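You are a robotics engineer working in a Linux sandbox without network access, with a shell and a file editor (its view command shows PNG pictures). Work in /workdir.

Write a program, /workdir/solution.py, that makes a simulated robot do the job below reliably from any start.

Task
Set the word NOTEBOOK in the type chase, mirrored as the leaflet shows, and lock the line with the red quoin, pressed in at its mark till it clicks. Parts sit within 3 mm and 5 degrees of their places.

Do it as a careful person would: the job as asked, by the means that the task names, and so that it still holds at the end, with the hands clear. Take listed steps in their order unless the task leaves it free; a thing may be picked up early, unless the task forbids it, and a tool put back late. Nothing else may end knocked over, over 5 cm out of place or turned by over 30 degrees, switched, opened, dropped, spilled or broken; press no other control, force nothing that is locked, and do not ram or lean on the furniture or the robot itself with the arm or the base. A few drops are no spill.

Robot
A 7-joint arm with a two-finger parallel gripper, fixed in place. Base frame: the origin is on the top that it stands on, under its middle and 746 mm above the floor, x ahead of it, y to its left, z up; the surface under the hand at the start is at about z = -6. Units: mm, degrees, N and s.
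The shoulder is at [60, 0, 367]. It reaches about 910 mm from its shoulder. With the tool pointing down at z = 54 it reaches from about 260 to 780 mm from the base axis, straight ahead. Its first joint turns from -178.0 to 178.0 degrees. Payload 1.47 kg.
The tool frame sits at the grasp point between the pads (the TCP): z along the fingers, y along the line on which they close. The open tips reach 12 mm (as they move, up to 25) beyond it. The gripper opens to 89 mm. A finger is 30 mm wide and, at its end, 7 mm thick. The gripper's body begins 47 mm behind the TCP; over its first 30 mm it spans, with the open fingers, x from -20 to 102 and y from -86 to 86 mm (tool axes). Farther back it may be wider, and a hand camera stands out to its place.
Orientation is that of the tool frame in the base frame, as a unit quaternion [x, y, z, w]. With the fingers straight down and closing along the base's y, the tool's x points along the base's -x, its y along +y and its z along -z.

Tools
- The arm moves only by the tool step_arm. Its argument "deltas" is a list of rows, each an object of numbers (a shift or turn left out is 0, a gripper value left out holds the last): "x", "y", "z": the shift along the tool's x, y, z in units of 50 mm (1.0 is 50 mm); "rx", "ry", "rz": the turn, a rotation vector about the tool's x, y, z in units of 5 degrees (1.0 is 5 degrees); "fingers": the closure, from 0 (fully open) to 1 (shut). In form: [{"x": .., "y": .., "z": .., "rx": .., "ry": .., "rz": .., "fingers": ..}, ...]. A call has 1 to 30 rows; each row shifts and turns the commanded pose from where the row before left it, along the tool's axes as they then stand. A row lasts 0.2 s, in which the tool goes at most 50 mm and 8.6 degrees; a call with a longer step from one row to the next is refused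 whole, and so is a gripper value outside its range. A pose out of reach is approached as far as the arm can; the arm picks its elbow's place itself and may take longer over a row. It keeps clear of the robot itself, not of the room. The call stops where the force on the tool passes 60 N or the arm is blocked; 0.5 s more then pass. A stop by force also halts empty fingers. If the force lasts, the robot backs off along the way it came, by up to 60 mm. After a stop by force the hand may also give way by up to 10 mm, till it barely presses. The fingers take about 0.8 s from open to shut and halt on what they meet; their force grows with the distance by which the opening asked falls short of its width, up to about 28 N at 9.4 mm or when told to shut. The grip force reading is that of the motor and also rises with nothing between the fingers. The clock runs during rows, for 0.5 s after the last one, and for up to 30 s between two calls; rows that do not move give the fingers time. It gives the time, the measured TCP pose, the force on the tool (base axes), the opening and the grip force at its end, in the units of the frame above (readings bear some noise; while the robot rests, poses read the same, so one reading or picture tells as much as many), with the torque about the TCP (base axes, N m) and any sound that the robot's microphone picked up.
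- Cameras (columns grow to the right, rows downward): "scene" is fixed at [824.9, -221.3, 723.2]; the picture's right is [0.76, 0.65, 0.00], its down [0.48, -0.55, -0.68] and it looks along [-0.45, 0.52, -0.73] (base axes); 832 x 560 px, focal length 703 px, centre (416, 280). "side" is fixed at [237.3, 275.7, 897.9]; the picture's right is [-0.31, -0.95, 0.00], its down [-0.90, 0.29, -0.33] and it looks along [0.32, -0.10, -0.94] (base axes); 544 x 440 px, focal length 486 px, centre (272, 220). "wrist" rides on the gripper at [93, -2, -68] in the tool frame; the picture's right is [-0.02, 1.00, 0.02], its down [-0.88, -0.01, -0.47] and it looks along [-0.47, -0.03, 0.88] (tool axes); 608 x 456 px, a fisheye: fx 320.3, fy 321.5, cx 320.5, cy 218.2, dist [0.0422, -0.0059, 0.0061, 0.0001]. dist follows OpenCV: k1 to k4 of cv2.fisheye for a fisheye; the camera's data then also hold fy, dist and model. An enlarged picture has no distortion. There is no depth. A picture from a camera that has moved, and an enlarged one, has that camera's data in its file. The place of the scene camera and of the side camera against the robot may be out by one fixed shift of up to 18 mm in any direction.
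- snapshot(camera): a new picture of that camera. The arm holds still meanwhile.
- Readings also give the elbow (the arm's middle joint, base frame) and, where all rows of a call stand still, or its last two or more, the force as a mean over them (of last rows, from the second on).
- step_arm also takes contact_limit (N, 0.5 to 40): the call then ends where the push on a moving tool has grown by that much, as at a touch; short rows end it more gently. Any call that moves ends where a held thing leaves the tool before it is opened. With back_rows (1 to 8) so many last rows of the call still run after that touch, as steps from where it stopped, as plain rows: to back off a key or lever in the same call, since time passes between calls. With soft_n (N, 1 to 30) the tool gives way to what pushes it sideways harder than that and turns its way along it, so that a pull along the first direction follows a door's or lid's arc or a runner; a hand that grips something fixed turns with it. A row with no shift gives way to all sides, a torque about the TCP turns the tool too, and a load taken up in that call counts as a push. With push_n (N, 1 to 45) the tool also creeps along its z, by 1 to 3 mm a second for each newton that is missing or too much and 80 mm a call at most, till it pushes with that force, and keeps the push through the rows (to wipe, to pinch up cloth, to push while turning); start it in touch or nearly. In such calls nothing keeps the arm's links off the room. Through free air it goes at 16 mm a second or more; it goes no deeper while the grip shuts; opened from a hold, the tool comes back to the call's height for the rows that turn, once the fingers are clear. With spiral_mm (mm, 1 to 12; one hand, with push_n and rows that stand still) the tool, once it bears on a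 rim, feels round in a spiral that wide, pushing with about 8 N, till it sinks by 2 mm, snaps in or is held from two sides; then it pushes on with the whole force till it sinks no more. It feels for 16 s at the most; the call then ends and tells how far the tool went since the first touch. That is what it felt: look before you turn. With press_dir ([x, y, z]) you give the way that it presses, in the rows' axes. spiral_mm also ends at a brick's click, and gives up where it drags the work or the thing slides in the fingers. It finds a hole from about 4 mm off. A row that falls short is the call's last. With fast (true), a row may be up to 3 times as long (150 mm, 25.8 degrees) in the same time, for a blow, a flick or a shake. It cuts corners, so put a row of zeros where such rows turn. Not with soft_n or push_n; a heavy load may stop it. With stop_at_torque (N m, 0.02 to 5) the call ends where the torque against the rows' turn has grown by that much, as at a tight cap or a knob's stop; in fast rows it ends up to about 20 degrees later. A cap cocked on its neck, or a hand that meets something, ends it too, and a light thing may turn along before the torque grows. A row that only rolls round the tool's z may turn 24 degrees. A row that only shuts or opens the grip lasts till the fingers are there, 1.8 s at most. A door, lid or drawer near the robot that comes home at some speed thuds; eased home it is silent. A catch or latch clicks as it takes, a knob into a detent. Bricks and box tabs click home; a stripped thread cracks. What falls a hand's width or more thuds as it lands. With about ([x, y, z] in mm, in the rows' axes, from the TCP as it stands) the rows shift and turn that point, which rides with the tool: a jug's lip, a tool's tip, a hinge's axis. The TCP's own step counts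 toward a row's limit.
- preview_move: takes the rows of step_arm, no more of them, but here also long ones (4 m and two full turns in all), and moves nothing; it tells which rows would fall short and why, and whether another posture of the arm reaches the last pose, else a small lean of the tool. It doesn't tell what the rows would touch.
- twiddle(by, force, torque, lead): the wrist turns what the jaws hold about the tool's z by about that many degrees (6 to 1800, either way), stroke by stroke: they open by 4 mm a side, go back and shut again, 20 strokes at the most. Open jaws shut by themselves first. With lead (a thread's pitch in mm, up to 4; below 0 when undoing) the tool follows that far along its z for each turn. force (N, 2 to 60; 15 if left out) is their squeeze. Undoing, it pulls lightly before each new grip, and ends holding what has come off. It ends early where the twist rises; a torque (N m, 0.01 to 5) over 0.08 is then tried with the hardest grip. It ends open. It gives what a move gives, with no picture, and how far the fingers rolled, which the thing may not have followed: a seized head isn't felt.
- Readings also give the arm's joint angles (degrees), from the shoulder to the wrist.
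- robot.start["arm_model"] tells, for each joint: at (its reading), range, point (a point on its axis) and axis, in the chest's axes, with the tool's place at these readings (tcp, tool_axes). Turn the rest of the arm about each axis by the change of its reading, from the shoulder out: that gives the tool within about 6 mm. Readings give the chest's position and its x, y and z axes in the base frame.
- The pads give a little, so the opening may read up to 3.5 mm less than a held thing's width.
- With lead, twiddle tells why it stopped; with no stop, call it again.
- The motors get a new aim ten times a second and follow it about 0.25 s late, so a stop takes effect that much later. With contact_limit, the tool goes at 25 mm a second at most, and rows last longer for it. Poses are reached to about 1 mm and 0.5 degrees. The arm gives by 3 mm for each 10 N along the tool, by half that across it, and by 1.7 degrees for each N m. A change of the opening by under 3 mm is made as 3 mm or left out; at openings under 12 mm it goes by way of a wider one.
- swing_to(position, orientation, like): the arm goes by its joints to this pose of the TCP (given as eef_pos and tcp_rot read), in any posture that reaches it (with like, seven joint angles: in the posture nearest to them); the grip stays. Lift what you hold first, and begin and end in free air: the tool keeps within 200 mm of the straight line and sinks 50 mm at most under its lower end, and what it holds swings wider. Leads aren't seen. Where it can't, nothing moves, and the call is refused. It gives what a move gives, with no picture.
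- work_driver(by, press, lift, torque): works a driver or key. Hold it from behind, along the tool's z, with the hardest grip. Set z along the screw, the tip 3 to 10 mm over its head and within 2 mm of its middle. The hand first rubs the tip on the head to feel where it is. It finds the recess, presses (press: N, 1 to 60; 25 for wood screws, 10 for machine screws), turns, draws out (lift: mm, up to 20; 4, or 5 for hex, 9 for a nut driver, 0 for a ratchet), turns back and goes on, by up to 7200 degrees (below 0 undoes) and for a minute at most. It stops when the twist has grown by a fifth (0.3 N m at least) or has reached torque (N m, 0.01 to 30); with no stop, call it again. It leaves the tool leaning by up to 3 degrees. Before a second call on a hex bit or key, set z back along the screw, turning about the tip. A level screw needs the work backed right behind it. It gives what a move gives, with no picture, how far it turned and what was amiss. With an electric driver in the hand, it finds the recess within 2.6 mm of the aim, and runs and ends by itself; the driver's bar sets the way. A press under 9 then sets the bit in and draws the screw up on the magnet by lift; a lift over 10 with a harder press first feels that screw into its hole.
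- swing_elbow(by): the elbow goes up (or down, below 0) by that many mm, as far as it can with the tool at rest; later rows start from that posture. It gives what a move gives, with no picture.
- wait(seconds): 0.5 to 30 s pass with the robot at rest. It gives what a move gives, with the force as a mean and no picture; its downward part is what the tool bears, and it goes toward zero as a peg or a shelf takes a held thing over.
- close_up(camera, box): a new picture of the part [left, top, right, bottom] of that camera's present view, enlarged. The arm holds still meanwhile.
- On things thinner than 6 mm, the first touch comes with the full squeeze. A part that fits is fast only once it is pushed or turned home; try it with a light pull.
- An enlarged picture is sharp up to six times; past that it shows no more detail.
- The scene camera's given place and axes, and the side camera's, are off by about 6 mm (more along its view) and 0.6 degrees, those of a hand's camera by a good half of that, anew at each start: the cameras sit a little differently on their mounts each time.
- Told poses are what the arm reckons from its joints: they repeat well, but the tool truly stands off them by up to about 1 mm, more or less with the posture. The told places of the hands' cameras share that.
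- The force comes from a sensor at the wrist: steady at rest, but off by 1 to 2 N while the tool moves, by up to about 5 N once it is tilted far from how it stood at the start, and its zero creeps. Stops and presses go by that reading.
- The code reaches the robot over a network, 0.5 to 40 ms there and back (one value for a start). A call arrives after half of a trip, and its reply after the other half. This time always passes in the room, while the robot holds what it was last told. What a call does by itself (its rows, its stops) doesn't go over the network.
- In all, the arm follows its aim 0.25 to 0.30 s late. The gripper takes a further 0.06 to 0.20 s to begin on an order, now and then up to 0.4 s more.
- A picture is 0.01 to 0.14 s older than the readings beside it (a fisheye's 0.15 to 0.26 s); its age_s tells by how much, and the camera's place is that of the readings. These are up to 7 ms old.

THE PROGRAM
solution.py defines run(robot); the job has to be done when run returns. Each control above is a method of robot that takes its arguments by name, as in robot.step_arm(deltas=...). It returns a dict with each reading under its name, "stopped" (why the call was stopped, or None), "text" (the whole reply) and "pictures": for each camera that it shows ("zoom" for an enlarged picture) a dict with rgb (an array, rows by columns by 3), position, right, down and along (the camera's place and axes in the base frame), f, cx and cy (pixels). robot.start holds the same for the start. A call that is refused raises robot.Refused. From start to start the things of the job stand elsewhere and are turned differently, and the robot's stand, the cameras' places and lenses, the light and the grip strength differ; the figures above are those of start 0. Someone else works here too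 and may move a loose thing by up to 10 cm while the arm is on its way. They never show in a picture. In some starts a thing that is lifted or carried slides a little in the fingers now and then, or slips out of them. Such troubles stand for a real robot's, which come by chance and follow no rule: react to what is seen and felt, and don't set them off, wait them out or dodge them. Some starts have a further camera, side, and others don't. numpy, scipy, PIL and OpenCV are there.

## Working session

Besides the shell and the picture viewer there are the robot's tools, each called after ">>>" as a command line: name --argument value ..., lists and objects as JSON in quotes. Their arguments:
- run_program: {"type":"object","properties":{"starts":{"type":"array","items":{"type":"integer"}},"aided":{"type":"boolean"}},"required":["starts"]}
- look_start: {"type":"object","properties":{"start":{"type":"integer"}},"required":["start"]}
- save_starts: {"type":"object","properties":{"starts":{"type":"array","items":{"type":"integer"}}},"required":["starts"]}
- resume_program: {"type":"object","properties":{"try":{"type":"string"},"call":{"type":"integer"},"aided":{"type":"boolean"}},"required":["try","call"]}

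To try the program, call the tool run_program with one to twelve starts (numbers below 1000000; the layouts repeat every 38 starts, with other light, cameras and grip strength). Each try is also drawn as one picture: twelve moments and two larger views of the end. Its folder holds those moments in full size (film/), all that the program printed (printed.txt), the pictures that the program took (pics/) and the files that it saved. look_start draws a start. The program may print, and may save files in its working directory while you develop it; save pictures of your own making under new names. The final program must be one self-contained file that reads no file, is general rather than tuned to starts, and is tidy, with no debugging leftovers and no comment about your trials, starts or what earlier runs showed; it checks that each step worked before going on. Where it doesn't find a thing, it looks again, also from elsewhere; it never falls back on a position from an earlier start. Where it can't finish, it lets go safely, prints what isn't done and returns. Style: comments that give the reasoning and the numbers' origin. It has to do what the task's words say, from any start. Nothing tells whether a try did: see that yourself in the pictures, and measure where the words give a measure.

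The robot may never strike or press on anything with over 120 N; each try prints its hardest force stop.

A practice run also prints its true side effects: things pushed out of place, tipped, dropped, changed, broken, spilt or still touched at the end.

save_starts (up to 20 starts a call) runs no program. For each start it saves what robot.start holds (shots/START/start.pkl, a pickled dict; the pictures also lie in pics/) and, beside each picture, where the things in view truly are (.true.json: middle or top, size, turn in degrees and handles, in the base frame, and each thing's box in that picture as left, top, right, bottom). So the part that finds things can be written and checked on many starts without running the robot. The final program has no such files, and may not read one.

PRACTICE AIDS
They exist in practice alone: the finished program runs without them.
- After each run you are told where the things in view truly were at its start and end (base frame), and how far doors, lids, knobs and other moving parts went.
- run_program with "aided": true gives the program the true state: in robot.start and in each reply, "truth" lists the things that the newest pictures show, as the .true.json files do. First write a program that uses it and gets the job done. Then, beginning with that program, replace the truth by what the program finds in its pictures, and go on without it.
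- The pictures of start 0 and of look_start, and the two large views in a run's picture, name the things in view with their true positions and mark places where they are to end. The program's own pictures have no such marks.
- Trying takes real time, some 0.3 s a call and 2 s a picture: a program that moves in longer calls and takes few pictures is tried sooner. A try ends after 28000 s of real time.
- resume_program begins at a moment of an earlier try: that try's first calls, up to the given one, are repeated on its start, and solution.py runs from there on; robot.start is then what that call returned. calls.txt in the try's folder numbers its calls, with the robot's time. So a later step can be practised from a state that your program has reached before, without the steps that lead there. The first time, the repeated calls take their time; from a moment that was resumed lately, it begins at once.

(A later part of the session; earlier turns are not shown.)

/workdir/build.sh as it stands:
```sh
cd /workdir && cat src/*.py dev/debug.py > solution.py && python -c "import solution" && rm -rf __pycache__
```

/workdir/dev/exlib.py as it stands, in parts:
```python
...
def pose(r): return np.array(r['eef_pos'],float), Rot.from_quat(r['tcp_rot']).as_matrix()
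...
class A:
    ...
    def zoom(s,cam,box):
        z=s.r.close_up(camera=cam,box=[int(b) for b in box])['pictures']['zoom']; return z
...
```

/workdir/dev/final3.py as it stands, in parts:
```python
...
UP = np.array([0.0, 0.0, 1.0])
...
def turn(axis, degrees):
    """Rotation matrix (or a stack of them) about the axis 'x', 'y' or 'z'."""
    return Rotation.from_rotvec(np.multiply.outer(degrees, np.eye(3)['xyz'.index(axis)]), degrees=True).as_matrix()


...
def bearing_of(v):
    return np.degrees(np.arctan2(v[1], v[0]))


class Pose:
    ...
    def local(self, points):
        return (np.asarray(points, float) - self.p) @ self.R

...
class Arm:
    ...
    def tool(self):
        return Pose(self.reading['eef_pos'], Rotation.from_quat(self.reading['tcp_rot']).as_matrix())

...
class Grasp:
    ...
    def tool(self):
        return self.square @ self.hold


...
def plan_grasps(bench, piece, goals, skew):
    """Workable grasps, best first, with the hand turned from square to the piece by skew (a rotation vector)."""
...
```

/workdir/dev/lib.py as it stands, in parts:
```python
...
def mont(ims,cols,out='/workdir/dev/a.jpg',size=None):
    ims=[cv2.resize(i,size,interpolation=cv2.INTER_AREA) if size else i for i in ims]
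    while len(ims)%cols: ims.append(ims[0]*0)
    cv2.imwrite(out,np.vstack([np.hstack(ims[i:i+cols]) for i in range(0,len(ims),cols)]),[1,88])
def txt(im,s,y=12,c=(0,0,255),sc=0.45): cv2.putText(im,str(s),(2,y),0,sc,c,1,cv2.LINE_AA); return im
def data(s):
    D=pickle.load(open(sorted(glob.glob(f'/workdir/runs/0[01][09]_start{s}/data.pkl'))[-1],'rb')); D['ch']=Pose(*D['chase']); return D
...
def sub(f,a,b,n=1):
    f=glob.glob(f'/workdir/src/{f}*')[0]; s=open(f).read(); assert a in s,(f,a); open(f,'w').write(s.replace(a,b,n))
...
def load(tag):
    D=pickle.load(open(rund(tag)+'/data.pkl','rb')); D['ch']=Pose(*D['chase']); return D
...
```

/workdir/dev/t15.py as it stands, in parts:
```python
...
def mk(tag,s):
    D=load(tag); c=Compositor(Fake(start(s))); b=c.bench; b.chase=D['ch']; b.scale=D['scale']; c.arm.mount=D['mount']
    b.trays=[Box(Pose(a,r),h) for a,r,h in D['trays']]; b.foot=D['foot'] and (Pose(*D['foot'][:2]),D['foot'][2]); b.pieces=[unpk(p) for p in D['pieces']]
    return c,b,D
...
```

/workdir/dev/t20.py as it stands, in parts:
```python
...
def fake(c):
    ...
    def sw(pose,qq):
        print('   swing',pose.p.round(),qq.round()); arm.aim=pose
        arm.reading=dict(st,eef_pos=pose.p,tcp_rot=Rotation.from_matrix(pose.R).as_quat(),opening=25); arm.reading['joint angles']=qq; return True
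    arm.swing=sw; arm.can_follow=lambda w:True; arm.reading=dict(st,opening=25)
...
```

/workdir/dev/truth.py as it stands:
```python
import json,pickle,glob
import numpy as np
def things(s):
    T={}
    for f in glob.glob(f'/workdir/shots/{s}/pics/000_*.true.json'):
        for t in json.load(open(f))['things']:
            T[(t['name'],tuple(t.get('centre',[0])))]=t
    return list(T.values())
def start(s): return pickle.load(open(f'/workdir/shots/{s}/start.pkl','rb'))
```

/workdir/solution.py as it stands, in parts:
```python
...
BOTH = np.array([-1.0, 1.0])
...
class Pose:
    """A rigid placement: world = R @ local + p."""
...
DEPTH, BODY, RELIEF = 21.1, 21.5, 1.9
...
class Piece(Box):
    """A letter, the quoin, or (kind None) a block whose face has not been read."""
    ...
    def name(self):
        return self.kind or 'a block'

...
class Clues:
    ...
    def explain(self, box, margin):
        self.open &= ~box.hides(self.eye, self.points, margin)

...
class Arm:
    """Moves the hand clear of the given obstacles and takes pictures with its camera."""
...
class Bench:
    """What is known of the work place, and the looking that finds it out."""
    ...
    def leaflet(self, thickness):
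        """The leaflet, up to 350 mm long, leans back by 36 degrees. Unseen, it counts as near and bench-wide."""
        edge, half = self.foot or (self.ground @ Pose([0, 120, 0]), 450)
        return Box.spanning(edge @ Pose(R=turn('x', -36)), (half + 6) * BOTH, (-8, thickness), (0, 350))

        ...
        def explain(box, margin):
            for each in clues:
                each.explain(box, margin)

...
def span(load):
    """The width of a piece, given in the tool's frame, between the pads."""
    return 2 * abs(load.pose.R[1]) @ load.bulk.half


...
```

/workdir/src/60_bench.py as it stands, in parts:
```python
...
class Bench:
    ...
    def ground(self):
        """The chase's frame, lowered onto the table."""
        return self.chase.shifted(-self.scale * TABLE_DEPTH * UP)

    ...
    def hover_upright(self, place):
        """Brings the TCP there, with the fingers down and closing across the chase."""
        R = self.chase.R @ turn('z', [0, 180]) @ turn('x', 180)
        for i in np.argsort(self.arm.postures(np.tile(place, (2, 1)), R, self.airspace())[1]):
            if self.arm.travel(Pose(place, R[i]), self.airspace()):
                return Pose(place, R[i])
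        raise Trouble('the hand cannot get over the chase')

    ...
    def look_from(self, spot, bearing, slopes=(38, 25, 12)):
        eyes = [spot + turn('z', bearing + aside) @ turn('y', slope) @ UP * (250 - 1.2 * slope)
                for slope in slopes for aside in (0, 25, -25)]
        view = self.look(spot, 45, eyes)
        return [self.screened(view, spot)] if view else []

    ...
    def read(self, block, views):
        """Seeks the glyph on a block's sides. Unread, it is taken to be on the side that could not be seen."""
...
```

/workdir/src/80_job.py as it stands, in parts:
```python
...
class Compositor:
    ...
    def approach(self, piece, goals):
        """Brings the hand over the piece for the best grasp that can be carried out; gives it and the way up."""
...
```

```bash
cd /workdir && grep -B14 "not shut squarely" runs/040_start5029/log.txt | grep -v "pic$\|wait\|swing"| cut -c1-160; grep "inspect None at\|> pick None\|again.*None at" runs/040_start5029/log.txt | cut -c1-150 | head -12; cd dev; python - <<'E'
from lib import *
D=load('040_start5029')
print([(e[0],e[1][4].round(1)) for e in D['ev'] if e[1][0] is None][:6], D['scale'])
E
cat t15.py | head -12
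```

```text
= again 437 0.97 O at [-33.8   0.1  -0.2] yaw 180.0 tilt 0 d [-0.7  0.1  0.1] TRUE o err [0.8 0.5 0.9] tilt 0
> pick None at [-209.8  -63.3  -25.7] yaw 30.8 tilt 90
= plan 16 cost 5.55 table piece in tool [ 7.  -0.  25.4] area [146.1] open 26.9 lean 30 skew 0 cpu 1.3
  #440 step_ t566 [-203.8  -64.8   49.9] F[-0.2 -0.2  0.1] o26.3 g0.0    
= again 442 0.73 None at [-211.   -62.7  -25.8] yaw -20.2 tilt 91 d [-1.2  0.6 -0.1] TRUE k err [-1.1  1.7 -0.7] tilt 90
  #443 step_ t568 [-205.6  -65.3   37. ] F[-0.1 -0.2  0.1] o26.3 g0.0    
  #444 step_ t570 [-204.9  -64.5   -0.5] F[0.  0.  0.5] o26.3 g0.2 {'contact_limit': 6}   
  #445 step_ t571 [-204.8  -64.5   -0.5] F[-0.3 -0.1  0.7] o24.1 g22.4    
  #446 step_ t572 [-204.9  -64.5   -0.5] F[-0.   0.2  0.1] o26.6 g0.1    
! TROUBLE in pick Trouble('the fingers did not shut squarely on a block')
< inspect None at [-209.8  -63.3  -25.7] yaw 30.8 tilt 90
> pick None at [-209.8  -63.3  -25.7] yaw 30.8 tilt 90
= again 442 0.73 None at [-211.   -62.7  -25.8] yaw -20.2 tilt 91 d [-1.2  0.6 -0.1] TRUE k err [-1.1  1.7 -0.7] tilt 90
< inspect None at [  40.8 -140.8  -21.3] yaw 23.6 tilt 180
> pick None at [  40.8 -140.8  -21.3] yaw 23.6 tilt 180
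= again 849 1.0 None at [  41.4 -141.8  -20.6] yaw 24.1 tilt 180 d [ 0.6 -1.   0.7] TRUE k err [ 1.8 -0.4  1.5] tilt 180
[(442, array([ 9.3, 10.9, 10.9])), (849, array([ 9.1, 10.9, 10.9]))] 1.035564532953264
from lib import *
def mk(tag,s):
    D=load(tag); c=Compositor(Fake(start(s))); b=c.bench; b.chase=D['ch']; b.scale=D['scale']; c.arm.mount=D['mount']
    b.trays=[Box(Pose(a,r),h) for a,r,h in D['trays']]; b.foot=D['foot'] and (Pose(*D['foot'][:2]),D['foot'][2]); b.pieces=[unpk(p) for p in D['pieces']]
    return c,b,D
def show(c,p,goals):
    b=c.bench; t0=time.process_time(); G=plan_grasps(b,p,goals,0)
    if not G: print(p.kind,'none'); return
    g=G[0]; h=g.hold.inverse(); lean=lambda R:round(np.degrees(np.arccos(min(1,-R[2,2]))))
    print(p.kind,p.pose.R[2].round(1),len(G),'cost',round(g.cost,2),bool(g.goal),'area',Holds(p,g.hold.p[None],g.hold.R[None]).area,'open',round(g.opening,1),'lean',lean(g.square.R@g.hold.R),round(time.process_time()-t0,1),end=' | ')
    if g.goal: print(); return
    c.arm.reading=dict(c.arm.reading,opening=20)
```

>>> save_starts --starts '[5036]'

```text
shots/5036: start.pkl, pics/000_scene.true.json, pics/000_wrist.true.json, pics/000_side.true.json
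```

```bash
cd /workdir/dev && python - <<'E'
from lib import sub
sub('80','''        if not (arm.gripping and -4 < arm.opening - span(load) < 2):
''','''        unforeseen = 0 if piece.kind else RELIEF        # an unread block's glyph may lie under a pad
        if not (arm.gripping and -4 < arm.opening - span(load) < 2 + unforeseen):
''')
E
cat > mkresume.py <<'E'
from lib import *
import base64,zlib
tag,s,nline=sys.argv[1],int(sys.argv[2]),int(sys.argv[3])
from t15 import mk
c,b,D=mk(tag,s); st=start(s)
st={k:v for k,v in st.items() if k!='truth'}; st['pictures']={'wrist':dict(st['pictures']['wrist'],rgb=st['pictures']['wrist']['rgb']*0)}
line=[(p.kind,p.pose.p,p.pose.R,p.scale,p.half) for p in c.line()[:nline]]
blob=base64.b64encode(zlib.compress(pickle.dumps((st,D['chase'],D['scale'],D['mount'],line)))).decode()
os.system('sh /workdir/build.sh')
open('/workdir/solution.py','a').write(f'''
import base64,zlib
_st,_ch,_sc,_mo,_li=pickle.loads(zlib.decompress(base64.b64decode("{blob}")))
_ai=Arm.__init__
def _init(s,robot):
    class F: start=_st
    _ai(s,F); s.robot=robot; s.reading=robot.wait(seconds=0.5); s.aim=s.tool
Arm.__init__=_init
def _fc(s):
    s.chase,s.scale,s.arm.mount=Pose(*_ch),_sc,_mo; s.pieces=[Piece(p[0],Pose(p[1],p[2]),p[3],p[4]) for p in _li]
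Bench.find_chase=_fc
_sv=Bench.survey
def _survey(s,attempt=0):
    if attempt>{sys.argv[4]}: raise SystemExit
    _sv(s,attempt)
Bench.survey=_survey
''')
E
python mkresume.py 040_start5036 5036 6 4; awk '$1>795 && $1<835{printf "%s:%s ", $1, substr($4,1,2)}' ../runs/039_start5036/calls.txt
```

```text
796:cl 797:sw 798:wa 799:cl 800:sw 801:wa 802:cl 803:sw 804:wa 805:cl 806:sw 807:wa 808:cl 809:sw 810:wa 811:cl 812:sw 813:wa 814:cl 815:sw 816:wa 817:cl 818:sw 819:wa 820:cl 821:sw 822:wa 823:cl 824:sw 825:wa 826:cl 827:sw 828:wa 829:cl 830:sw 831:wa 832:cl 833:sw 834:wa 
```

>>> resume_program --try "039_start5036" --call 826 --aided true

```text
start 5036: the program ran to its end; ended at 1545 s after 343 calls; force stops 0; side effects: none; picture: runs/042_start5036/film.png
truly, at the start (base frame, mm): letter n type middle [516.0, -268.0, 13.0], turned -44.0 degrees; letter o type middle [582.0, -252.0, 1.0], turned 18.0 degrees; letter t type middle [402.0, -431.0, 3.0], turned 42.0 degrees; letter e type middle [164.0, -131.0, 3.0], turned 89.0 degrees; letter b type middle [305.0, 60.0, 3.0], turned -108.0 degrees; letter o type middle [510.0, -486.0, 3.0], turned -7.0 degrees; letter o type middle [431.0, -307.0, 13.0], turned 45.0 degrees; letter k type middle [182.0, -95.0, 1.0], turned -50.0 degrees; locking quoin middle [487.0, -194.0, 0.0], turned 108.0 degrees; letter l type middle [242.0, -66.0, 14.0], turned -47.0 degrees; letter d type middle [289.0, -22.0, 13.0], turned -47.0 degrees; leaflet middle [517.0, 25.0, 118.0], turned -52.0 degrees; letter a type middle [224.0, 48.0, 14.0], turned -47.0 degrees; letter p type middle [500.0, -347.0, 14.0], turned -47.0 degrees
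truly, at the end (base frame, mm): letter n type middle [426.0, -171.0, 0.0], turned 79.0 degrees; letter o type middle [573.0, -451.0, 1.0], turned -3.0 degrees; letter t type middle [237.0, -381.0, 3.0], turned -120.0 degrees; letter e type middle [367.0, -378.0, -1.0], turned -8.0 degrees; letter b type middle [316.0, 125.0, 0.0], turned 15.0 degrees; letter o type middle [559.0, -482.0, 2.0], turned 138.0 degrees; letter o type middle [469.0, -310.0, 16.0], turned -121.0 degrees; letter k type middle [182.0, -95.0, 1.0], turned -50.0 degrees; locking quoin middle [487.0, -194.0, 0.0], turned 108.0 degrees; letter p type middle [500.0, -347.0, 14.0], turned -47.0 degrees; letter l type middle [242.0, -66.0, 14.0], turned -47.0 degrees; letter d type middle [289.0, -22.0, 13.0], turned -47.0 degrees; leaflet middle [522.0, 27.0, 118.0], turned -53.0 degrees; letter a type middle [224.0, 48.0, 14.0], turned -47.0 degrees
Looking again: N is not where it should be.
Looking again: O is not where it was.
Looking again: B is not where it was.
Looking again: E is not where it was.
Looking again: O is not where it was.
```

```bash
cd /workdir/dev && cat t20.py | head -24; cat > t54.py <<'E'
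from lib import *
import t15
c,b,D=t15.mk('040_start5036',5036); arm=c.arm
P=np.array([631,-149,4.]); print('foot',b.foot[0].local(P),b.foot[1], 'ground',b.ground.p)
def swing(pose,q):
    arm.reading=dict(arm.reading,eef_pos=pose.p,tcp_rot=Rotation.from_matrix(pose.R).as_quat(),opening=20,**{'joint angles':q}); arm.aim=pose; return True
arm.swing=swing; arm.can_follow=lambda w:True; arm.close_up=lambda t,r:copy.copy(arm.lens)
b.hover_upright(b.chase([0,-110,200]))
for bearing in (-70,70,180,0,120,-120):
    r=b.look_from(P,bearing_of(P)+bearing); print(bearing,len(r),r and b.foot[0].local((arm.tool@arm.eye).p).round())
for yaw in (0,-8,30,45,90):
  for roll in (0,90):
    pc=t15.Piece('O',t15.Pose(P,b.foot[0].R@turn('z',yaw)@turn('y',90)@turn('z',roll)),b.scale); pc.pose.p[2]=b.ground.p[2]+abs(pc.pose.R[2])@pc.half
    b.hover_upright(b.chase([0,-110,200]))
    try:
        g,w=c.approach(pc,[]); print(yaw,roll,'cost',round(g.cost,1),'z',b.foot[0].R.T@g.tool.R[:,2],'way',w@b.foot[0].R)
    except Exception as e: print(yaw,roll,repr(e))
E
python t54.py
```

```text
from t15 import *
def fake(c):
    arm=c.arm; st=arm.reading
    def sw(pose,qq):
        print('   swing',pose.p.round(),qq.round()); arm.aim=pose
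        arm.reading=dict(st,eef_pos=pose.p,tcp_rot=Rotation.from_matrix(pose.R).as_quat(),opening=25); arm.reading['joint angles']=qq; return True
    arm.swing=sw; arm.can_follow=lambda w:True; arm.reading=dict(st,opening=25)
if __name__=='__main__':
    c,b,D=mk('015_start35',35); fake(c); b.hover_upright(b.chase([0,0,70]))
    p=Piece('E',b.chase@Pose([-256.2,24.1,-10.3],turn('z',-1.3)),b.scale); b.note(p); b.note(Piece('K',b.chase@Pose([-211.6,36.5,-10.1],turn('z',-3.2)),b.scale))
    g,w=c.approach(p,c.places(3)); t=g.square@g.hold; print(g.cost,g.goal,w,t.R,c.arm.way_up(t.shifted(6*UP),UP,45,STAND,14,p.at(g.hold.inverse())))
foot [206.88  72.82  11.68] 201.75 ground [ 355.57 -188.04   -7.68]
-70 1 [314.   7. 173.]
70 0 []
180 0 []
0 1 [305. 151. 173.]
120 0 []
-120 1 [276. -32. 173.]
0 0 OutOfReach('no way to grip O')
0 90 OutOfReach('no way to grip O')
-8 0 OutOfReach('no way to grip O')
-8 90 OutOfReach('no way to grip O')
30 0 OutOfReach('no way to grip O')
30 90 OutOfReach('no way to grip O')
45 0 OutOfReach('no way to grip O')
45 90 OutOfReach('no way to grip O')
90 0 OutOfReach('no way to grip O')
90 90 OutOfReach('no way to grip O')
```

```bash
cd /workdir/dev && cat > t55.py <<'E'
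exec(open('t54.py').read().split("for bearing")[0])
for less in (0,3,6):
  b.foot=(b.foot[0],201.75-less)
  for yaw in (0,-8,30,90):
    pc=t15.Piece('O',t15.Pose(P,b.foot[0].R@turn('z',yaw)@turn('y',90)@turn('z',90)),b.scale); pc.pose.p[2]=b.ground.p[2]+abs(pc.pose.R[2])@pc.half
    b.hover_upright(b.chase([0,-110,200])); n=len(t15.plan_grasps(b,pc,[],0*UP))
    try:
        g,w=c.approach(pc,[]); print(less,yaw,n,'cost',round(g.cost,1),'z',b.foot[0].R.T@g.tool.R[:,2],'way',w@b.foot[0].R)
    except Exception as e: print(less,yaw,n,repr(e))
E
python t55.py; python - <<'E'
from lib import *
for d in sorted(glob.glob('/workdir/runs/0[34]*/data.pkl')):
    tag=d.split('/')[-2]; D=load(tag)
    T=[t for p in D['pics'].values() for t in p.get('truth') or [] if 'leaflet' in t['name']]
    if T and D['foot']:
        t=T[0]; f=Pose(*D['foot'][:2]); c=f.local(t.get('centre',t.get('middle')))
        print(tag[-4:],D['foot'][2],round(c[0],1),t.get('size'),end=' | ')
E
```

```text
foot [206.88  72.82  11.68] 201.75 ground [ 355.57 -188.04   -7.68]
0 0 0 OutOfReach('no way to grip O')
0 -8 0 OutOfReach('no way to grip O')
0 30 0 OutOfReach('no way to grip O')
0 90 0 OutOfReach('no way to grip O')
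3 0 1 cost 4.9 z [-0.42 -0.   -0.91] way [18.2  0.  50. ]
3 -8 0 OutOfReach('no way to grip O')
3 30 0 OutOfReach('no way to grip O')
3 90 0 OutOfReach('no way to grip O')
6 0 1 cost 3.6 z [-0.42 -0.   -0.91] way [18.2  0.  50. ]
6 -8 1 cost 4.8 z [-0.42  0.06 -0.91] way [18.02 -2.53 50.  ]
6 30 0 OutOfReach('no way to grip O')
6 90 1 cost 6.6 z [-0.42  0.   -0.91] way [18.2 -0.  50. ]
3004 218.25 -0.2 [425.0, 195.0, 268.0] | 3010 205.5 3.0 [403.0, 185.0, 255.0] | 3013 219.75 3.9 [430.0, 197.0, 272.0] | 3014 210.75 2.1 [415.0, 190.0, 262.0] | 3015 210.75 2.5 [412.0, 189.0, 260.0] | 3016 208.5 1.6 [411.0, 188.0, 260.0] | 3017 227.25 -0.1 [447.0, 205.0, 282.0] | 3018 217.5 1.5 [424.0, 194.0, 268.0] | 3019 213.75 3.2 [422.0, 194.0, 267.0] | 3020 200.25 1.6 [394.0, 181.0, 249.0] | 3021 229.5 -0.2 [452.0, 207.0, 285.0] | 3022 202.5 0.6 [397.0, 182.0, 251.0] | 3023 219.75 0.7 [432.0, 198.0, 273.0] | 3024 222.0 1.0 [445.0, 204.0, 281.0] | 3025 207.75 2.2 [409.0, 188.0, 259.0] | 5007 208.5 4.5 [408.0, 187.0, 258.0] | 5008 210.75 2.4 [417.0, 191.0, 264.0] | 5011 203.25 3.2 [399.0, 183.0, 252.0] | 5014 208.5 0.4 [413.0, 189.0, 261.0] | 5023 204.75 0.2 [399.0, 183.0, 252.0] | 5029 209.25 1.3 [412.0, 189.0, 260.0] | 5033 214.5 -0.2 [422.0, 194.0, 267.0] | 5036 201.75 -0.3 [397.0, 182.0, 251.0] | 5036 198.0 -3.4 [397.0, 182.0, 251.0] | 
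```

```bash
cd /workdir/dev && python - <<'E'
from lib import sub
sub('60','def leaflet(self, thickness):','def leaflet(self, thickness, border=0):')
sub('60','(half + 6) * BOTH','(half + border) * BOTH')
sub('60','explain(self.leaflet(6), 0)','explain(self.leaflet(6, border=6), 0)       # its pictures show brass and red too')
E
python t54.py | tail -10; cd /workdir && cat src/*.py > solution.py && python -c "import solution" && rm -rf __pycache__ && awk 'length>120' solution.py; cp solution.py dev/final4.py
```

```text
0 0 cost 4.7 z [-0.42 -0.   -0.91] way [18.2  0.  50. ]
0 90 cost 3.6 z [-0.42 -0.   -0.91] way [18.2  0.  50. ]
-8 0 OutOfReach('no way to grip O')
-8 90 cost 4.8 z [-0.42  0.06 -0.91] way [18.02 -2.53 50.  ]
30 0 OutOfReach('no way to grip O')
30 90 OutOfReach('no way to grip O')
45 0 OutOfReach('no way to grip O')
45 90 OutOfReach('no way to grip O')
90 0 cost 7.5 z [-0.42  0.   -0.91] way [18.2 -0.  50. ]
90 90 cost 6.6 z [-0.42  0.   -0.91] way [18.2 -0.  50. ]
```

>>> run_program --starts '[5038,5039,5040,5041,5042,5043,5044,5045,5046,5047,5048,5049]'

```text
start 5038: the program ran to its end; ended at 839 s after 628 calls; force stops 0; side effects: none; picture: runs/043_start5038/film.png
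truly, at the start (base frame, mm): letter n type middle [530.0, 351.0, 4.0], turned -97.0 degrees; letter o type middle [627.0, 254.0, 14.0], turned -7.0 degrees; letter t type middle [747.0, 295.0, 4.0], turned 21.0 degrees; letter e type middle [145.0, 249.0, 14.0], turned -7.0 degrees; letter b type middle [188.0, 397.0, 4.0], turned 155.0 degrees; letter o type middle [699.0, 354.0, 4.0], turned 7.0 degrees; letter o type middle [578.0, 169.0, 14.0], turned -108.0 degrees; letter k type middle [181.0, 92.0, 4.0], turned -97.0 degrees; locking quoin middle [429.0, 291.0, 0.0], turned 139.0 degrees; letter a type middle [153.0, 312.0, 14.0], turned -7.0 degrees; letter d type middle [248.0, 301.0, 14.0], turned -7.0 degrees; letter l type middle [237.0, 237.0, 15.0], turned -18.0 degrees; leaflet middle [431.0, 504.0, 133.0], turned -8.0 degrees
truly, at the end (base frame, mm): letter n type middle [471.0, 211.0, 25.0], turned -7.0 degrees; letter o type middle [393.0, 220.0, 25.0], turned -7.0 degrees; letter t type middle [438.0, 215.0, 25.0], turned -7.0 degrees; letter e type middle [424.0, 216.0, 25.0], turned -7.0 degrees; letter b type middle [410.0, 219.0, 25.0], turned -7.0 degrees; letter o type middle [376.0, 223.0, 25.0], turned 173.0 degrees; letter o type middle [454.0, 213.0, 25.0], turned 173.0 degrees; letter k type middle [359.0, 224.0, 25.0], turned -7.0 degrees; locking quoin middle [342.0, 227.0, 31.0], turned 173.0 degrees; letter l type middle [237.0, 237.0, 15.0], turned -18.0 degrees; letter d type middle [248.0, 301.0, 14.0], turned -7.0 degrees; letter a type middle [153.0, 312.0, 14.0], turned -7.0 degrees; leaflet middle [431.0, 504.0, 133.0], turned -8.0 degrees; letter p type middle [619.0, 191.0, 14.0], turned -7.0 degrees
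Looking again: O slipped out of the fingers.
Looking again: B slipped out of the fingers.
NOTEBOOK is set and the quoin has clicked home.

start 5039: the program ran to its end; ended at 672 s after 498 calls; force stops 0; side effects: none; picture: runs/043_start5039/film.png
truly, at the start (base frame, mm): letter n type middle [513.0, 449.0, 10.0], turned 20.0 degrees; letter o type middle [650.0, 396.0, 20.0], turned 96.0 degrees; letter t type middle [706.0, 337.0, 20.0], turned -70.0 degrees; letter e type middle [183.0, 267.0, 20.0], turned 4.0 degrees; letter b type middle [227.0, 428.0, 10.0], turned -62.0 degrees; letter o type middle [691.0, 458.0, 10.0], turned -124.0 degrees; letter o type middle [578.0, 333.0, 20.0], turned 96.0 degrees; letter k type middle [231.0, 271.0, 20.0], turned 4.0 degrees; locking quoin middle [445.0, 396.0, 6.0], turned 106.0 degrees; letter l type middle [279.0, 275.0, 19.0], turned 4.0 degrees; letter d type middle [274.0, 339.0, 20.0], turned 4.0 degrees; letter a type middle [178.0, 331.0, 20.0], turned 4.0 degrees; leaflet middle [438.0, 572.0, 127.0], turned 5.0 degrees
truly, at the end (base frame, mm): letter n type middle [519.0, 295.0, 34.0], turned 4.0 degrees; letter o type middle [431.0, 288.0, 34.0], turned -176.0 degrees; letter t type middle [481.0, 292.0, 34.0], turned 4.0 degrees; letter e type middle [466.0, 291.0, 34.0], turned 4.0 degrees; letter b type middle [449.0, 290.0, 34.0], turned 4.0 degrees; letter o type middle [411.0, 287.0, 34.0], turned -176.0 degrees; letter o type middle [500.0, 294.0, 34.0], turned -176.0 degrees; letter k type middle [391.0, 285.0, 34.0], turned 4.0 degrees; locking quoin middle [372.0, 284.0, 41.0], turned 5.0 degrees; letter d type middle [274.0, 339.0, 20.0], turned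 4.0 degrees; letter l type middle [279.0, 275.0, 19.0], turned 4.0 degrees; leaflet middle [438.0, 572.0, 127.0], turned 5.0 degrees; letter a type middle [178.0, 331.0, 20.0], turned 4.0 degrees; letter p type middle [660.0, 304.0, 20.0], turned 4.0 degrees
Looking again: the fingers did not shut squarely on O.
NOTEBOOK is set and the quoin has clicked home.

start 5040: the program ran to its end; ended at 545 s after 405 calls; force stops 0; side effects: none; picture: runs/043_start5040/film.png
truly, at the start (base frame, mm): letter n type middle [612.0, -130.0, 10.0], turned -153.0 degrees; letter o type middle [668.0, -214.0, 20.0], turned 31.0 degrees; letter t type middle [648.0, -425.0, 10.0], turned -78.0 degrees; letter e type middle [307.0, 74.0, 20.0], turned -46.0 degrees; letter b type middle [366.0, 66.0, 20.0], turned -47.0 degrees; letter o type middle [756.0, -222.0, 10.0], turned 89.0 degrees; letter o type middle [418.0, -288.0, 10.0], turned 78.0 degrees; letter k type middle [268.0, -160.0, 10.0], turned 87.0 degrees; locking quoin middle [509.0, -42.0, 7.0], turned 56.0 degrees; letter l type middle [350.0, -11.0, 20.0], turned -51.0 degrees; letter d type middle [399.0, 31.0, 21.0], turned -47.0 degrees; leaflet middle [626.0, 80.0, 128.0], turned -38.0 degrees; letter a type middle [334.0, 102.0, 20.0], turned -42.0 degrees; letter p type middle [615.0, -291.0, 20.0], turned -47.0 degrees
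truly, at the end (base frame, mm): letter n type middle [515.0, -182.0, 32.0], turned 133.0 degrees; letter o type middle [460.0, -124.0, 32.0], turned -47.0 degrees; letter t type middle [491.0, -157.0, 32.0], turned -47.0 degrees; letter e type middle [481.0, -147.0, 32.0], turned -47.0 degrees; letter b type middle [471.0, -136.0, 32.0], turned -47.0 degrees; letter o type middle [447.0, -110.0, 32.0], turned -47.0 degrees; letter o type middle [502.0, -169.0, 32.0], turned 133.0 degrees; letter k type middle [435.0, -97.0, 32.0], turned -47.0 degrees; locking quoin middle [423.0, -85.0, 38.0], turned -46.0 degrees; letter d type middle [399.0, 31.0, 21.0], turned -47.0 degrees; letter l type middle [350.0, -11.0, 20.0], turned -51.0 degrees; leaflet middle [626.0, 80.0, 128.0], turned -38.0 degrees; letter p type middle [615.0, -291.0, 20.0], turned -47.0 degrees; letter a type middle [334.0, 102.0, 20.0], turned -42.0 degrees
NOTEBOOK is set and the quoin has clicked home.

start 5041: the program ran to its end; ended at 810 s after 618 calls; force stops 0; side effects: none; picture: runs/043_start5041/film.png
truly, at the start (base frame, mm): letter n type middle [490.0, 437.0, 9.0], turned 112.0 degrees; letter o type middle [572.0, 376.0, 19.0], turned 4.0 degrees; letter t type middle [548.0, 228.0, 9.0], turned 33.0 degrees; letter e type middle [260.0, 103.0, 9.0], turned -56.0 degrees; letter b type middle [128.0, 367.0, 19.0], turned 102.0 degrees; letter o type middle [643.0, 406.0, 19.0], turned 45.0 degrees; letter o type middle [374.0, 344.0, 19.0], turned -60.0 degrees; letter k type middle [162.0, 308.0, 19.0], turned 1.0 degrees; locking quoin middle [295.0, 426.0, 6.0], turned -15.0 degrees; letter a type middle [95.0, 339.0, 20.0], turned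 4.0 degrees; letter d type middle [191.0, 347.0, 19.0], turned 4.0 degrees; letter l type middle [196.0, 283.0, 19.0], turned 4.0 degrees; leaflet middle [371.0, 580.0, 134.0], turned 0.0 degrees
truly, at the end (base frame, mm): letter n type middle [431.0, 304.0, 32.0], turned -176.0 degrees; letter o type middle [348.0, 297.0, 32.0], turned 4.0 degrees; letter t type middle [396.0, 300.0, 32.0], turned 4.0 degrees; letter e type middle [381.0, 299.0, 32.0], turned 4.0 degrees; letter b type middle [366.0, 298.0, 32.0], turned 4.0 degrees; letter o type middle [329.0, 295.0, 32.0], turned 4.0 degrees; letter o type middle [413.0, 302.0, 32.0], turned 4.0 degrees; letter k type middle [311.0, 294.0, 32.0], turned 4.0 degrees; locking quoin middle [293.0, 293.0, 38.0], turned 4.0 degrees; letter l type middle [196.0, 283.0, 19.0], turned 4.0 degrees; letter p type middle [576.0, 312.0, 19.0], turned 4.0 degrees; letter d type middle [191.0, 347.0, 19.0], turned 4.0 degrees; letter a type middle [95.0, 339.0, 20.0], turned 4.0 degrees; leaflet middle [371.0, 580.0, 134.0], turned 0.0 degrees
Looking again: K slipped out of the fingers.
Looking again: K slipped out of the fingers.
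Looking again: K slipped out of the fingers.
NOTEBOOK is set and the quoin has clicked home.

start 5042: the program ran to its end; ended at 705 s after 527 calls; force stops 0; side effects: none; picture: runs/043_start5042/film.png
truly, at the start (base frame, mm): letter n type middle [594.0, 265.0, 4.0], turned -101.0 degrees; letter o type middle [638.0, 309.0, 6.0], turned -162.0 degrees; letter t type middle [802.0, 193.0, 3.0], turned 19.0 degrees; letter e type middle [219.0, 159.0, 17.0], turned 4.0 degrees; letter b type middle [265.0, 288.0, 7.0], turned 172.0 degrees; letter o type middle [662.0, 412.0, 7.0], turned 88.0 degrees; letter o type middle [629.0, 215.0, 17.0], turned -52.0 degrees; letter k type middle [285.0, 91.0, 4.0], turned -76.0 degrees; locking quoin middle [526.0, 277.0, 3.0], turned -16.0 degrees; letter l type middle [315.0, 166.0, 17.0], turned 4.0 degrees; letter d type middle [310.0, 230.0, 17.0], turned 4.0 degrees; letter a type middle [214.0, 223.0, 17.0], turned 4.0 degrees; leaflet middle [412.0, 458.0, 121.0], turned 2.0 degrees
truly, at the end (base frame, mm): letter n type middle [551.0, 186.0, 30.0], turned -176.0 degrees; letter o type middle [467.0, 179.0, 29.0], turned -176.0 degrees; letter t type middle [516.0, 183.0, 29.0], turned 4.0 degrees; letter e type middle [501.0, 182.0, 29.0], turned 4.0 degrees; letter b type middle [485.0, 181.0, 29.0], turned 4.0 degrees; letter o type middle [448.0, 177.0, 29.0], turned 4.0 degrees; letter o type middle [533.0, 184.0, 29.0], turned 4.0 degrees; letter k type middle [430.0, 176.0, 29.0], turned 4.0 degrees; locking quoin middle [411.0, 175.0, 36.0], turned -176.0 degrees; letter d type middle [310.0, 230.0, 17.0], turned 4.0 degrees; letter l type middle [315.0,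 166.0, 17.0], turned 4.0 degrees; leaflet middle [412.0, 458.0, 121.0], turned 2.0 degrees; letter p type middle [693.0, 194.0, 16.0], turned 4.0 degrees; letter a type middle [214.0, 223.0, 17.0], turned 4.0 degrees
NOTEBOOK is set and the quoin has clicked home.

start 5043: the program ran to its end; ended at 720 s after 539 calls; force stops 0; side effects: none; picture: runs/043_start5043/film.png
truly, at the start (base frame, mm): letter n type middle [555.0, 374.0, 6.0], turned 13.0 degrees; letter o type middle [538.0, 330.0, 6.0], turned 11.0 degrees; letter t type middle [720.0, 246.0, 16.0], turned 1.0 degrees; letter e type middle [207.0, 269.0, 16.0], turned -15.0 degrees; letter b type middle [235.0, 308.0, 16.0], turned -4.0 degrees; letter o type middle [612.0, 374.0, 6.0], turned -24.0 degrees; letter o type middle [483.0, 294.0, 6.0], turned -4.0 degrees; letter k type middle [324.0, 77.0, 6.0], turned -8.0 degrees; locking quoin middle [485.0, 340.0, 3.0], turned -33.0 degrees; letter p type middle [661.0, 214.0, 17.0], turned -4.0 degrees; letter l type middle [279.0, 240.0, 17.0], turned -4.0 degrees; letter d type middle [284.0, 303.0, 17.0], turned -4.0 degrees
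truly, at the end (base frame, mm): letter n type middle [510.0, 225.0, 27.0], turned -4.0 degrees; letter o type middle [493.0, 227.0, 27.0], turned -4.0 degrees; letter t type middle [477.0, 228.0, 27.0], turned -4.0 degrees; letter e type middle [464.0, 229.0, 27.0], turned -4.0 degrees; letter b type middle [450.0, 230.0, 27.0], turned -4.0 degrees; letter o type middle [416.0, 232.0, 27.0], turned 176.0 degrees; letter o type middle [433.0, 231.0, 27.0], turned -4.0 degrees; letter k type middle [399.0, 233.0, 27.0], turned -4.0 degrees; locking quoin middle [382.0, 235.0, 33.0], turned 176.0 degrees; letter l type middle [279.0, 240.0, 17.0], turned -4.0 degrees; letter d type middle [284.0, 303.0, 17.0], turned -4.0 degrees; letter a type middle [188.0, 310.0, 16.0], turned -4.0 degrees; letter p type middle [661.0, 214.0, 17.0], turned -4.0 degrees; leaflet middle [512.0, 516.0, 121.0], turned -4.0 degrees
Looking again: N is not where it was.
Looking again: O slipped out of the fingers.
NOTEBOOK is set and the quoin has clicked home.

start 5044: the program ran to its end; ended at 640 s after 470 calls; force stops 0; side effects: none; picture: runs/043_start5044/film.png
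truly, at the start (base frame, mm): letter n type middle [531.0, 306.0, 11.0], turned -179.0 degrees; letter o type middle [620.0, 331.0, 19.0], turned 1.0 degrees; letter t type middle [668.0, 268.0, 19.0], turned 1.0 degrees; letter e type middle [180.0, 351.0, 19.0], turned 94.0 degrees; letter b type middle [142.0, 261.0, 19.0], turned -1.0 degrees; letter o type middle [668.0, 332.0, 19.0], turned 1.0 degrees; letter o type middle [459.0, 191.0, 7.0], turned 98.0 degrees; letter k type middle [275.0, 157.0, 9.0], turned -43.0 degrees; locking quoin middle [257.0, 423.0, 5.0], turned -163.0 degrees; letter p type middle [620.0, 267.0, 19.0], turned 1.0 degrees; leaflet middle [384.0, 552.0, 124.0], turned -2.0 degrees; letter l type middle [238.0, 262.0, 20.0], turned 1.0 degrees; letter d type middle [238.0, 326.0, 18.0], turned 1.0 degrees; letter a type middle [142.0, 325.0, 19.0], turned 1.0 degrees
truly, at the end (base frame, mm): letter n type middle [475.0, 267.0, 32.0], turned -179.0 degrees; letter o type middle [457.0, 267.0, 32.0], turned 1.0 degrees; letter t type middle [440.0, 267.0, 32.0], turned 1.0 degrees; letter e type middle [425.0, 266.0, 32.0], turned 1.0 degrees; letter b type middle [409.0, 267.0, 32.0], turned 1.0 degrees; letter o type middle [372.0, 266.0, 32.0], turned 1.0 degrees; letter o type middle [391.0, 266.0, 32.0], turned -179.0 degrees; letter k type middle [353.0, 266.0, 32.0], turned 1.0 degrees; locking quoin middle [335.0, 266.0, 38.0], turned -179.0 degrees; letter l type middle [238.0, 262.0, 20.0], turned 1.0 degrees; letter p type middle [620.0, 267.0, 19.0], turned 1.0 degrees; letter d type middle [238.0, 326.0, 18.0], turned 1.0 degrees; letter a type middle [142.0, 325.0, 19.0], turned 1.0 degrees; leaflet middle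 [384.0, 552.0, 124.0], turned -2.0 degrees
NOTEBOOK is set and the quoin has clicked home.

start 5045: the program ran to its end; ended at 598 s after 429 calls; force stops 0; side effects: none; picture: runs/043_start5045/film.png
truly, at the start (base frame, mm): letter n type middle [477.0, 301.0, 6.0], turned 32.0 degrees; letter o type middle [652.0, 290.0, 6.0], turned 162.0 degrees; letter t type middle [702.0, 103.0, 5.0], turned -10.0 degrees; letter e type middle [213.0, 201.0, 16.0], turned -4.0 degrees; letter b type middle [231.0, 349.0, 6.0], turned -74.0 degrees; letter o type middle [743.0, 198.0, 16.0], turned 73.0 degrees; letter o type middle [648.0, 101.0, 4.0], turned 7.0 degrees; letter k type middle [226.0, 116.0, 6.0], turned 170.0 degrees; locking quoin middle [407.0, 279.0, 3.0], turned -139.0 degrees; letter a type middle [218.0, 265.0, 15.0], turned -4.0 degrees; letter d type middle [314.0, 259.0, 16.0], turned -4.0 degrees; letter l type middle [309.0, 195.0, 16.0], turned -4.0 degrees; leaflet middle [433.0, 469.0, 123.0], turned -1.0 degrees
truly, at the end (base frame, mm): letter n type middle [544.0, 181.0, 28.0], turned -4.0 degrees; letter o type middle [462.0, 186.0, 28.0], turned 176.0 degrees; letter t type middle [509.0, 183.0, 28.0], turned -4.0 degrees; letter e type middle [495.0, 184.0, 28.0], turned -4.0 degrees; letter b type middle [480.0, 185.0, 28.0], turned -4.0 degrees; letter o type middle [443.0, 187.0, 28.0], turned -4.0 degrees; letter o type middle [526.0, 182.0, 28.0], turned -4.0 degrees; letter k type middle [425.0, 188.0, 28.0], turned -4.0 degrees; locking quoin middle [407.0, 190.0, 35.0], turned 176.0 degrees; letter l type middle [309.0, 195.0, 16.0], turned -4.0 degrees; letter d type middle [314.0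, 259.0, 16.0], turned -4.0 degrees; letter a type middle [218.0, 265.0, 15.0], turned -4.0 degrees; leaflet middle [433.0, 469.0, 123.0], turned -1.0 degrees; letter p type middle [690.0, 168.0, 15.0], turned -4.0 degrees
NOTEBOOK is set and the quoin has clicked home.

start 5046: the program ran to its end; ended at 831 s after 643 calls; force stops 0; side effects: none; picture: runs/043_start5046/film.png
truly, at the start (base frame, mm): letter n type middle [526.0, 197.0, 2.0], turned -1.0 degrees; letter o type middle [615.0, 258.0, 15.0], turned -116.0 degrees; letter t type middle [729.0, 118.0, 5.0], turned -47.0 degrees; letter e type middle [166.0, 215.0, 15.0], turned -7.0 degrees; letter b type middle [212.0, 320.0, 4.0], turned -175.0 degrees; letter o type middle [753.0, 206.0, 5.0], turned -67.0 degrees; letter o type middle [551.0, 58.0, 5.0], turned -11.0 degrees; letter k type middle [261.0, 84.0, 5.0], turned 23.0 degrees; locking quoin middle [431.0, 279.0, 2.0], turned 136.0 degrees; leaflet middle [333.0, 452.0, 126.0], turned -1.0 degrees; letter d type middle [242.0, 254.0, 15.0], turned -4.0 degrees; letter l type middle [238.0, 190.0, 16.0], turned -4.0 degrees; letter a type middle [146.0, 260.0, 15.0], turned -4.0 degrees
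truly, at the end (base frame, mm): letter n type middle [470.0, 177.0, 26.0], turned 176.0 degrees; letter o type middle [392.0, 182.0, 26.0], turned 176.0 degrees; letter t type middle [437.0, 179.0, 26.0], turned -4.0 degrees; letter e type middle [423.0, 180.0, 26.0], turned -4.0 degrees; letter b type middle [408.0, 181.0, 26.0], turned -4.0 degrees; letter o type middle [374.0, 183.0, 26.0], turned 176.0 degrees; letter o type middle [453.0, 178.0, 26.0], turned -4.0 degrees; letter k type middle [356.0, 184.0, 26.0], turned -4.0 degrees; locking quoin middle [339.0, 186.0, 33.0], turned 176.0 degrees; letter l type middle [238.0, 190.0, 16.0], turned -4.0 degrees; letter d type middle [242.0, 254.0, 15.0], turned -4.0 degrees; letter p type middle [622.0, 165.0, 16.0], turned 0.0 degrees; letter a type middle [146.0, 260.0, 15.0], turned -4.0 degrees; leaflet middle [333.0, 452.0, 126.0], turned -1.0 degrees
Looking again: the fingers did not shut squarely on E.
Looking again: quoin slipped out of the fingers.
Looking again: quoin slipped out of the fingers.
NOTEBOOK is set and the quoin has clicked home.

start 5047: the program ran to its end; ended at 643 s after 474 calls; force stops 0; side effects: none; picture: runs/043_start5047/film.png
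truly, at the start (base frame, mm): letter n type middle [548.0, 255.0, 6.0], turned -37.0 degrees; letter o type middle [720.0, 187.0, 16.0], turned -3.0 degrees; letter t type middle [716.0, -26.0, 6.0], turned -51.0 degrees; letter e type middle [239.0, 150.0, 16.0], turned -3.0 degrees; letter b type middle [335.0, 301.0, 6.0], turned -84.0 degrees; letter o type middle [781.0, 255.0, 5.0], turned 158.0 degrees; letter o type middle [690.0, 51.0, 6.0], turned 87.0 degrees; letter k type middle [273.0, 174.0, 16.0], turned 15.0 degrees; locking quoin middle [438.0, 227.0, 3.0], turned -166.0 degrees; letter l type middle [335.0, 144.0, 17.0], turned -3.0 degrees; letter p type middle [716.0, 123.0, 17.0], turned -3.0 degrees; letter d type middle [339.0, 208.0, 17.0], turned -3.0 degrees; leaflet middle [612.0, 402.0, 126.0], turned 2.0 degrees; letter a type middle [243.0, 213.0, 17.0], turned -3.0 degrees
truly, at the end (base frame, mm): letter n type middle [568.0, 133.0, 27.0], turned 177.0 degrees; letter o type middle [489.0, 137.0, 27.0], turned -3.0 degrees; letter t type middle [534.0, 135.0, 27.0], turned -3.0 degrees; letter e type middle [520.0, 136.0, 27.0], turned -3.0 degrees; letter b type middle [506.0, 136.0, 27.0], turned -3.0 degrees; letter o type middle [471.0, 139.0, 27.0], turned 177.0 degrees; letter o type middle [551.0, 134.0, 27.0], turned 177.0 degrees; letter k type middle [453.0, 140.0, 27.0], turned -3.0 degrees; locking quoin middle [435.0, 141.0, 34.0], turned 177.0 degrees; letter l type middle [335.0, 144.0, 17.0], turned -3.0 degrees; letter d type middle [339.0, 208.0, 17.0], turned -3.0 degrees; letter a type middle [243.0, 213.0, 17.0], turned -3.0 degrees; letter p type middle [716.0, 123.0, 17.0], turned -3.0 degrees; leaflet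 middle [612.0, 402.0, 126.0], turned 2.0 degrees
Looking again: N slipped out of the fingers.
NOTEBOOK is set and the quoin has clicked home.

start 5048: the program ran to its end; ended at 734 s after 546 calls; force stops 0; side effects: none; picture: runs/043_start5048/film.png
truly, at the start (base frame, mm): letter n type middle [508.0, 396.0, 10.0], turned 20.0 degrees; letter o type middle [669.0, 356.0, 20.0], turned 2.0 degrees; letter t type middle [742.0, 322.0, 20.0], turned -130.0 degrees; letter e type middle [194.0, 272.0, 20.0], turned 2.0 degrees; letter b type middle [258.0, 400.0, 10.0], turned -142.0 degrees; letter o type middle [770.0, 413.0, 10.0], turned -2.0 degrees; letter o type middle [575.0, 258.0, 13.0], turned -88.0 degrees; letter k type middle [263.0, 211.0, 7.0], turned 21.0 degrees; locking quoin middle [435.0, 380.0, 6.0], turned 23.0 degrees; letter l type middle [290.0, 276.0, 20.0], turned 2.0 degrees
truly, at the end (base frame, mm): letter n type middle [522.0, 288.0, 31.0], turned 2.0 degrees; letter o type middle [444.0, 284.0, 31.0], turned -178.0 degrees; letter t type middle [489.0, 286.0, 31.0], turned 2.0 degrees; letter e type middle [475.0, 285.0, 31.0], turned 2.0 degrees; letter b type middle [460.0, 285.0, 31.0], turned 2.0 degrees; letter o type middle [426.0, 283.0, 31.0], turned 2.0 degrees; letter o type middle [505.0, 287.0, 31.0], turned -178.0 degrees; letter k type middle [408.0, 283.0, 31.0], turned 2.0 degrees; locking quoin middle [391.0, 282.0, 37.0], turned -177.0 degrees; letter l type middle [290.0, 276.0, 20.0], turned 2.0 degrees; letter d type middle [287.0, 340.0, 19.0], turned 2.0 degrees; letter a type middle [192.0, 336.0, 20.0], turned 2.0 degrees; letter p type middle [672.0, 292.0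, 20.0], turned 2.0 degrees; leaflet middle [535.0, 571.0, 135.0], turned 5.0 degrees
Looking again: O slipped out of the fingers.
NOTEBOOK is set and the quoin has clicked home.

start 5049: the program ran to its end; ended at 672 s after 485 calls; force stops 0; side effects: none; picture: runs/043_start5049/film.png
truly, at the start (base frame, mm): letter n type middle [447.0, 338.0, 2.0], turned -11.0 degrees; letter o type middle [595.0, 355.0, 0.0], turned 119.0 degrees; letter t type middle [770.0, 319.0, 2.0], turned -143.0 degrees; letter e type middle [200.0, 275.0, 12.0], turned -5.0 degrees; letter b type middle [198.0, 344.0, -1.0], turned 149.0 degrees; letter o type middle [645.0, 427.0, 2.0], turned 92.0 degrees; letter o type middle [530.0, 216.0, 13.0], turned -48.0 degrees; letter k type middle [224.0, 155.0, 1.0], turned 144.0 degrees; locking quoin middle [372.0, 311.0, -1.0], turned -161.0 degrees; letter p type middle [635.0, 230.0, 12.0], turned 3.0 degrees; leaflet middle [346.0, 490.0, 117.0], turned -1.0 degrees; letter l type middle [252.0, 214.0, 12.0], turned -2.0 degrees; letter d type middle [250.0, 278.0, 11.0], turned 3.0 degrees; letter a type middle [155.0, 273.0, 13.0], turned 3.0 degrees
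truly, at the end (base frame, mm): letter n type middle [490.0, 226.0, 25.0], turned 3.0 degrees; letter o type middle [406.0, 223.0, 25.0], turned -177.0 degrees; letter t type middle [454.0, 224.0, 25.0], turned 3.0 degrees; letter e type middle [439.0, 224.0, 25.0], turned 3.0 degrees; letter b type middle [424.0, 224.0, 25.0], turned 3.0 degrees; letter o type middle [387.0, 222.0, 25.0], turned 3.0 degrees; letter o type middle [471.0, 226.0, 25.0], turned -177.0 degrees; letter k type middle [368.0, 221.0, 25.0], turned 3.0 degrees; locking quoin middle [350.0, 220.0, 31.0], turned -177.0 degrees; letter d type middle [250.0, 278.0, 11.0], turned 3.0 degrees; letter l type middle [252.0, 214.0, 12.0], turned -2.0 degrees; leaflet middle [346.0, 490.0, 117.0], turned -1.0 degrees; letter p type middle [635.0, 230.0, 12.0], turned 3.0 degrees; letter a type middle [155.0, 273.0, 13.0], turned 3.0 degrees
NOTEBOOK is set and the quoin has clicked home.
```

```bash
cd /workdir/dev && python - <<'E'
from lib import *
ims=[]
for d in sorted(glob.glob('/workdir/runs/043_start*')):
    f=sorted(glob.glob(d+'/pics/*zoom.png'),key=lambda f:int(os.path.basename(f).split('_')[0]))[-1]
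    ims.append(txt(cv2.resize(cv2.imread(f),(280,280),interpolation=cv2.INTER_AREA),d[-4:]))
mont(ims,4)
import ast,collections
s=open('/workdir/solution.py').read(); t=ast.parse(s)
words=collections.Counter(re.findall(r'\w+',s))
print('unused:',[n.name for n in ast.walk(t) if isinstance(n,(ast.FunctionDef,ast.ClassDef)) and words[n.name]<2 and not n.name.startswith('__')],[n.id for n in ast.walk(t) if isinstance(n,ast.Name) and words[n.id]<2 and isinstance(n.ctx,ast.Store)])
E
cd /workdir; cmp solution.py runs/043_start5049/solution.py && echo same; grep -nE "open\(|pickle|truth|imwrite|print\(" solution.py; sed -n 1,20p solution.py; cat runs/043_*/printed.txt | grep -c slipped
```

```text
unused: ['rays'] []
same
1993:                print(f'Looking again: {trouble}.')
2001:        print('NOTEBOOK is set and the quoin has clicked home.')
2004:        print(f'Gave up: {trouble}. Not done: {", ".join(left) or "putting a spare letter back"}.')
"""Sets NOTEBOOK, mirrored, in the type chase and locks the line with the red quoin.

The wrist camera finds the chase, and a touch tells its height. Every piece on the bench is then
read from several sides. The letters go in one by one, by way of the table where they have to be
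stood up or gripped anew, and the quoin is pressed till it clicks. Each step is checked by sight or
touch; after a mishap the bench is looked over again. Units: mm, degrees, N.
"""
import contextlib
import copy
import dataclasses
import functools
import itertools
import re

import cv2
import numpy as np
from scipy.spatial import cKDTree
from scipy.spatial.transform import Rotation


10
```

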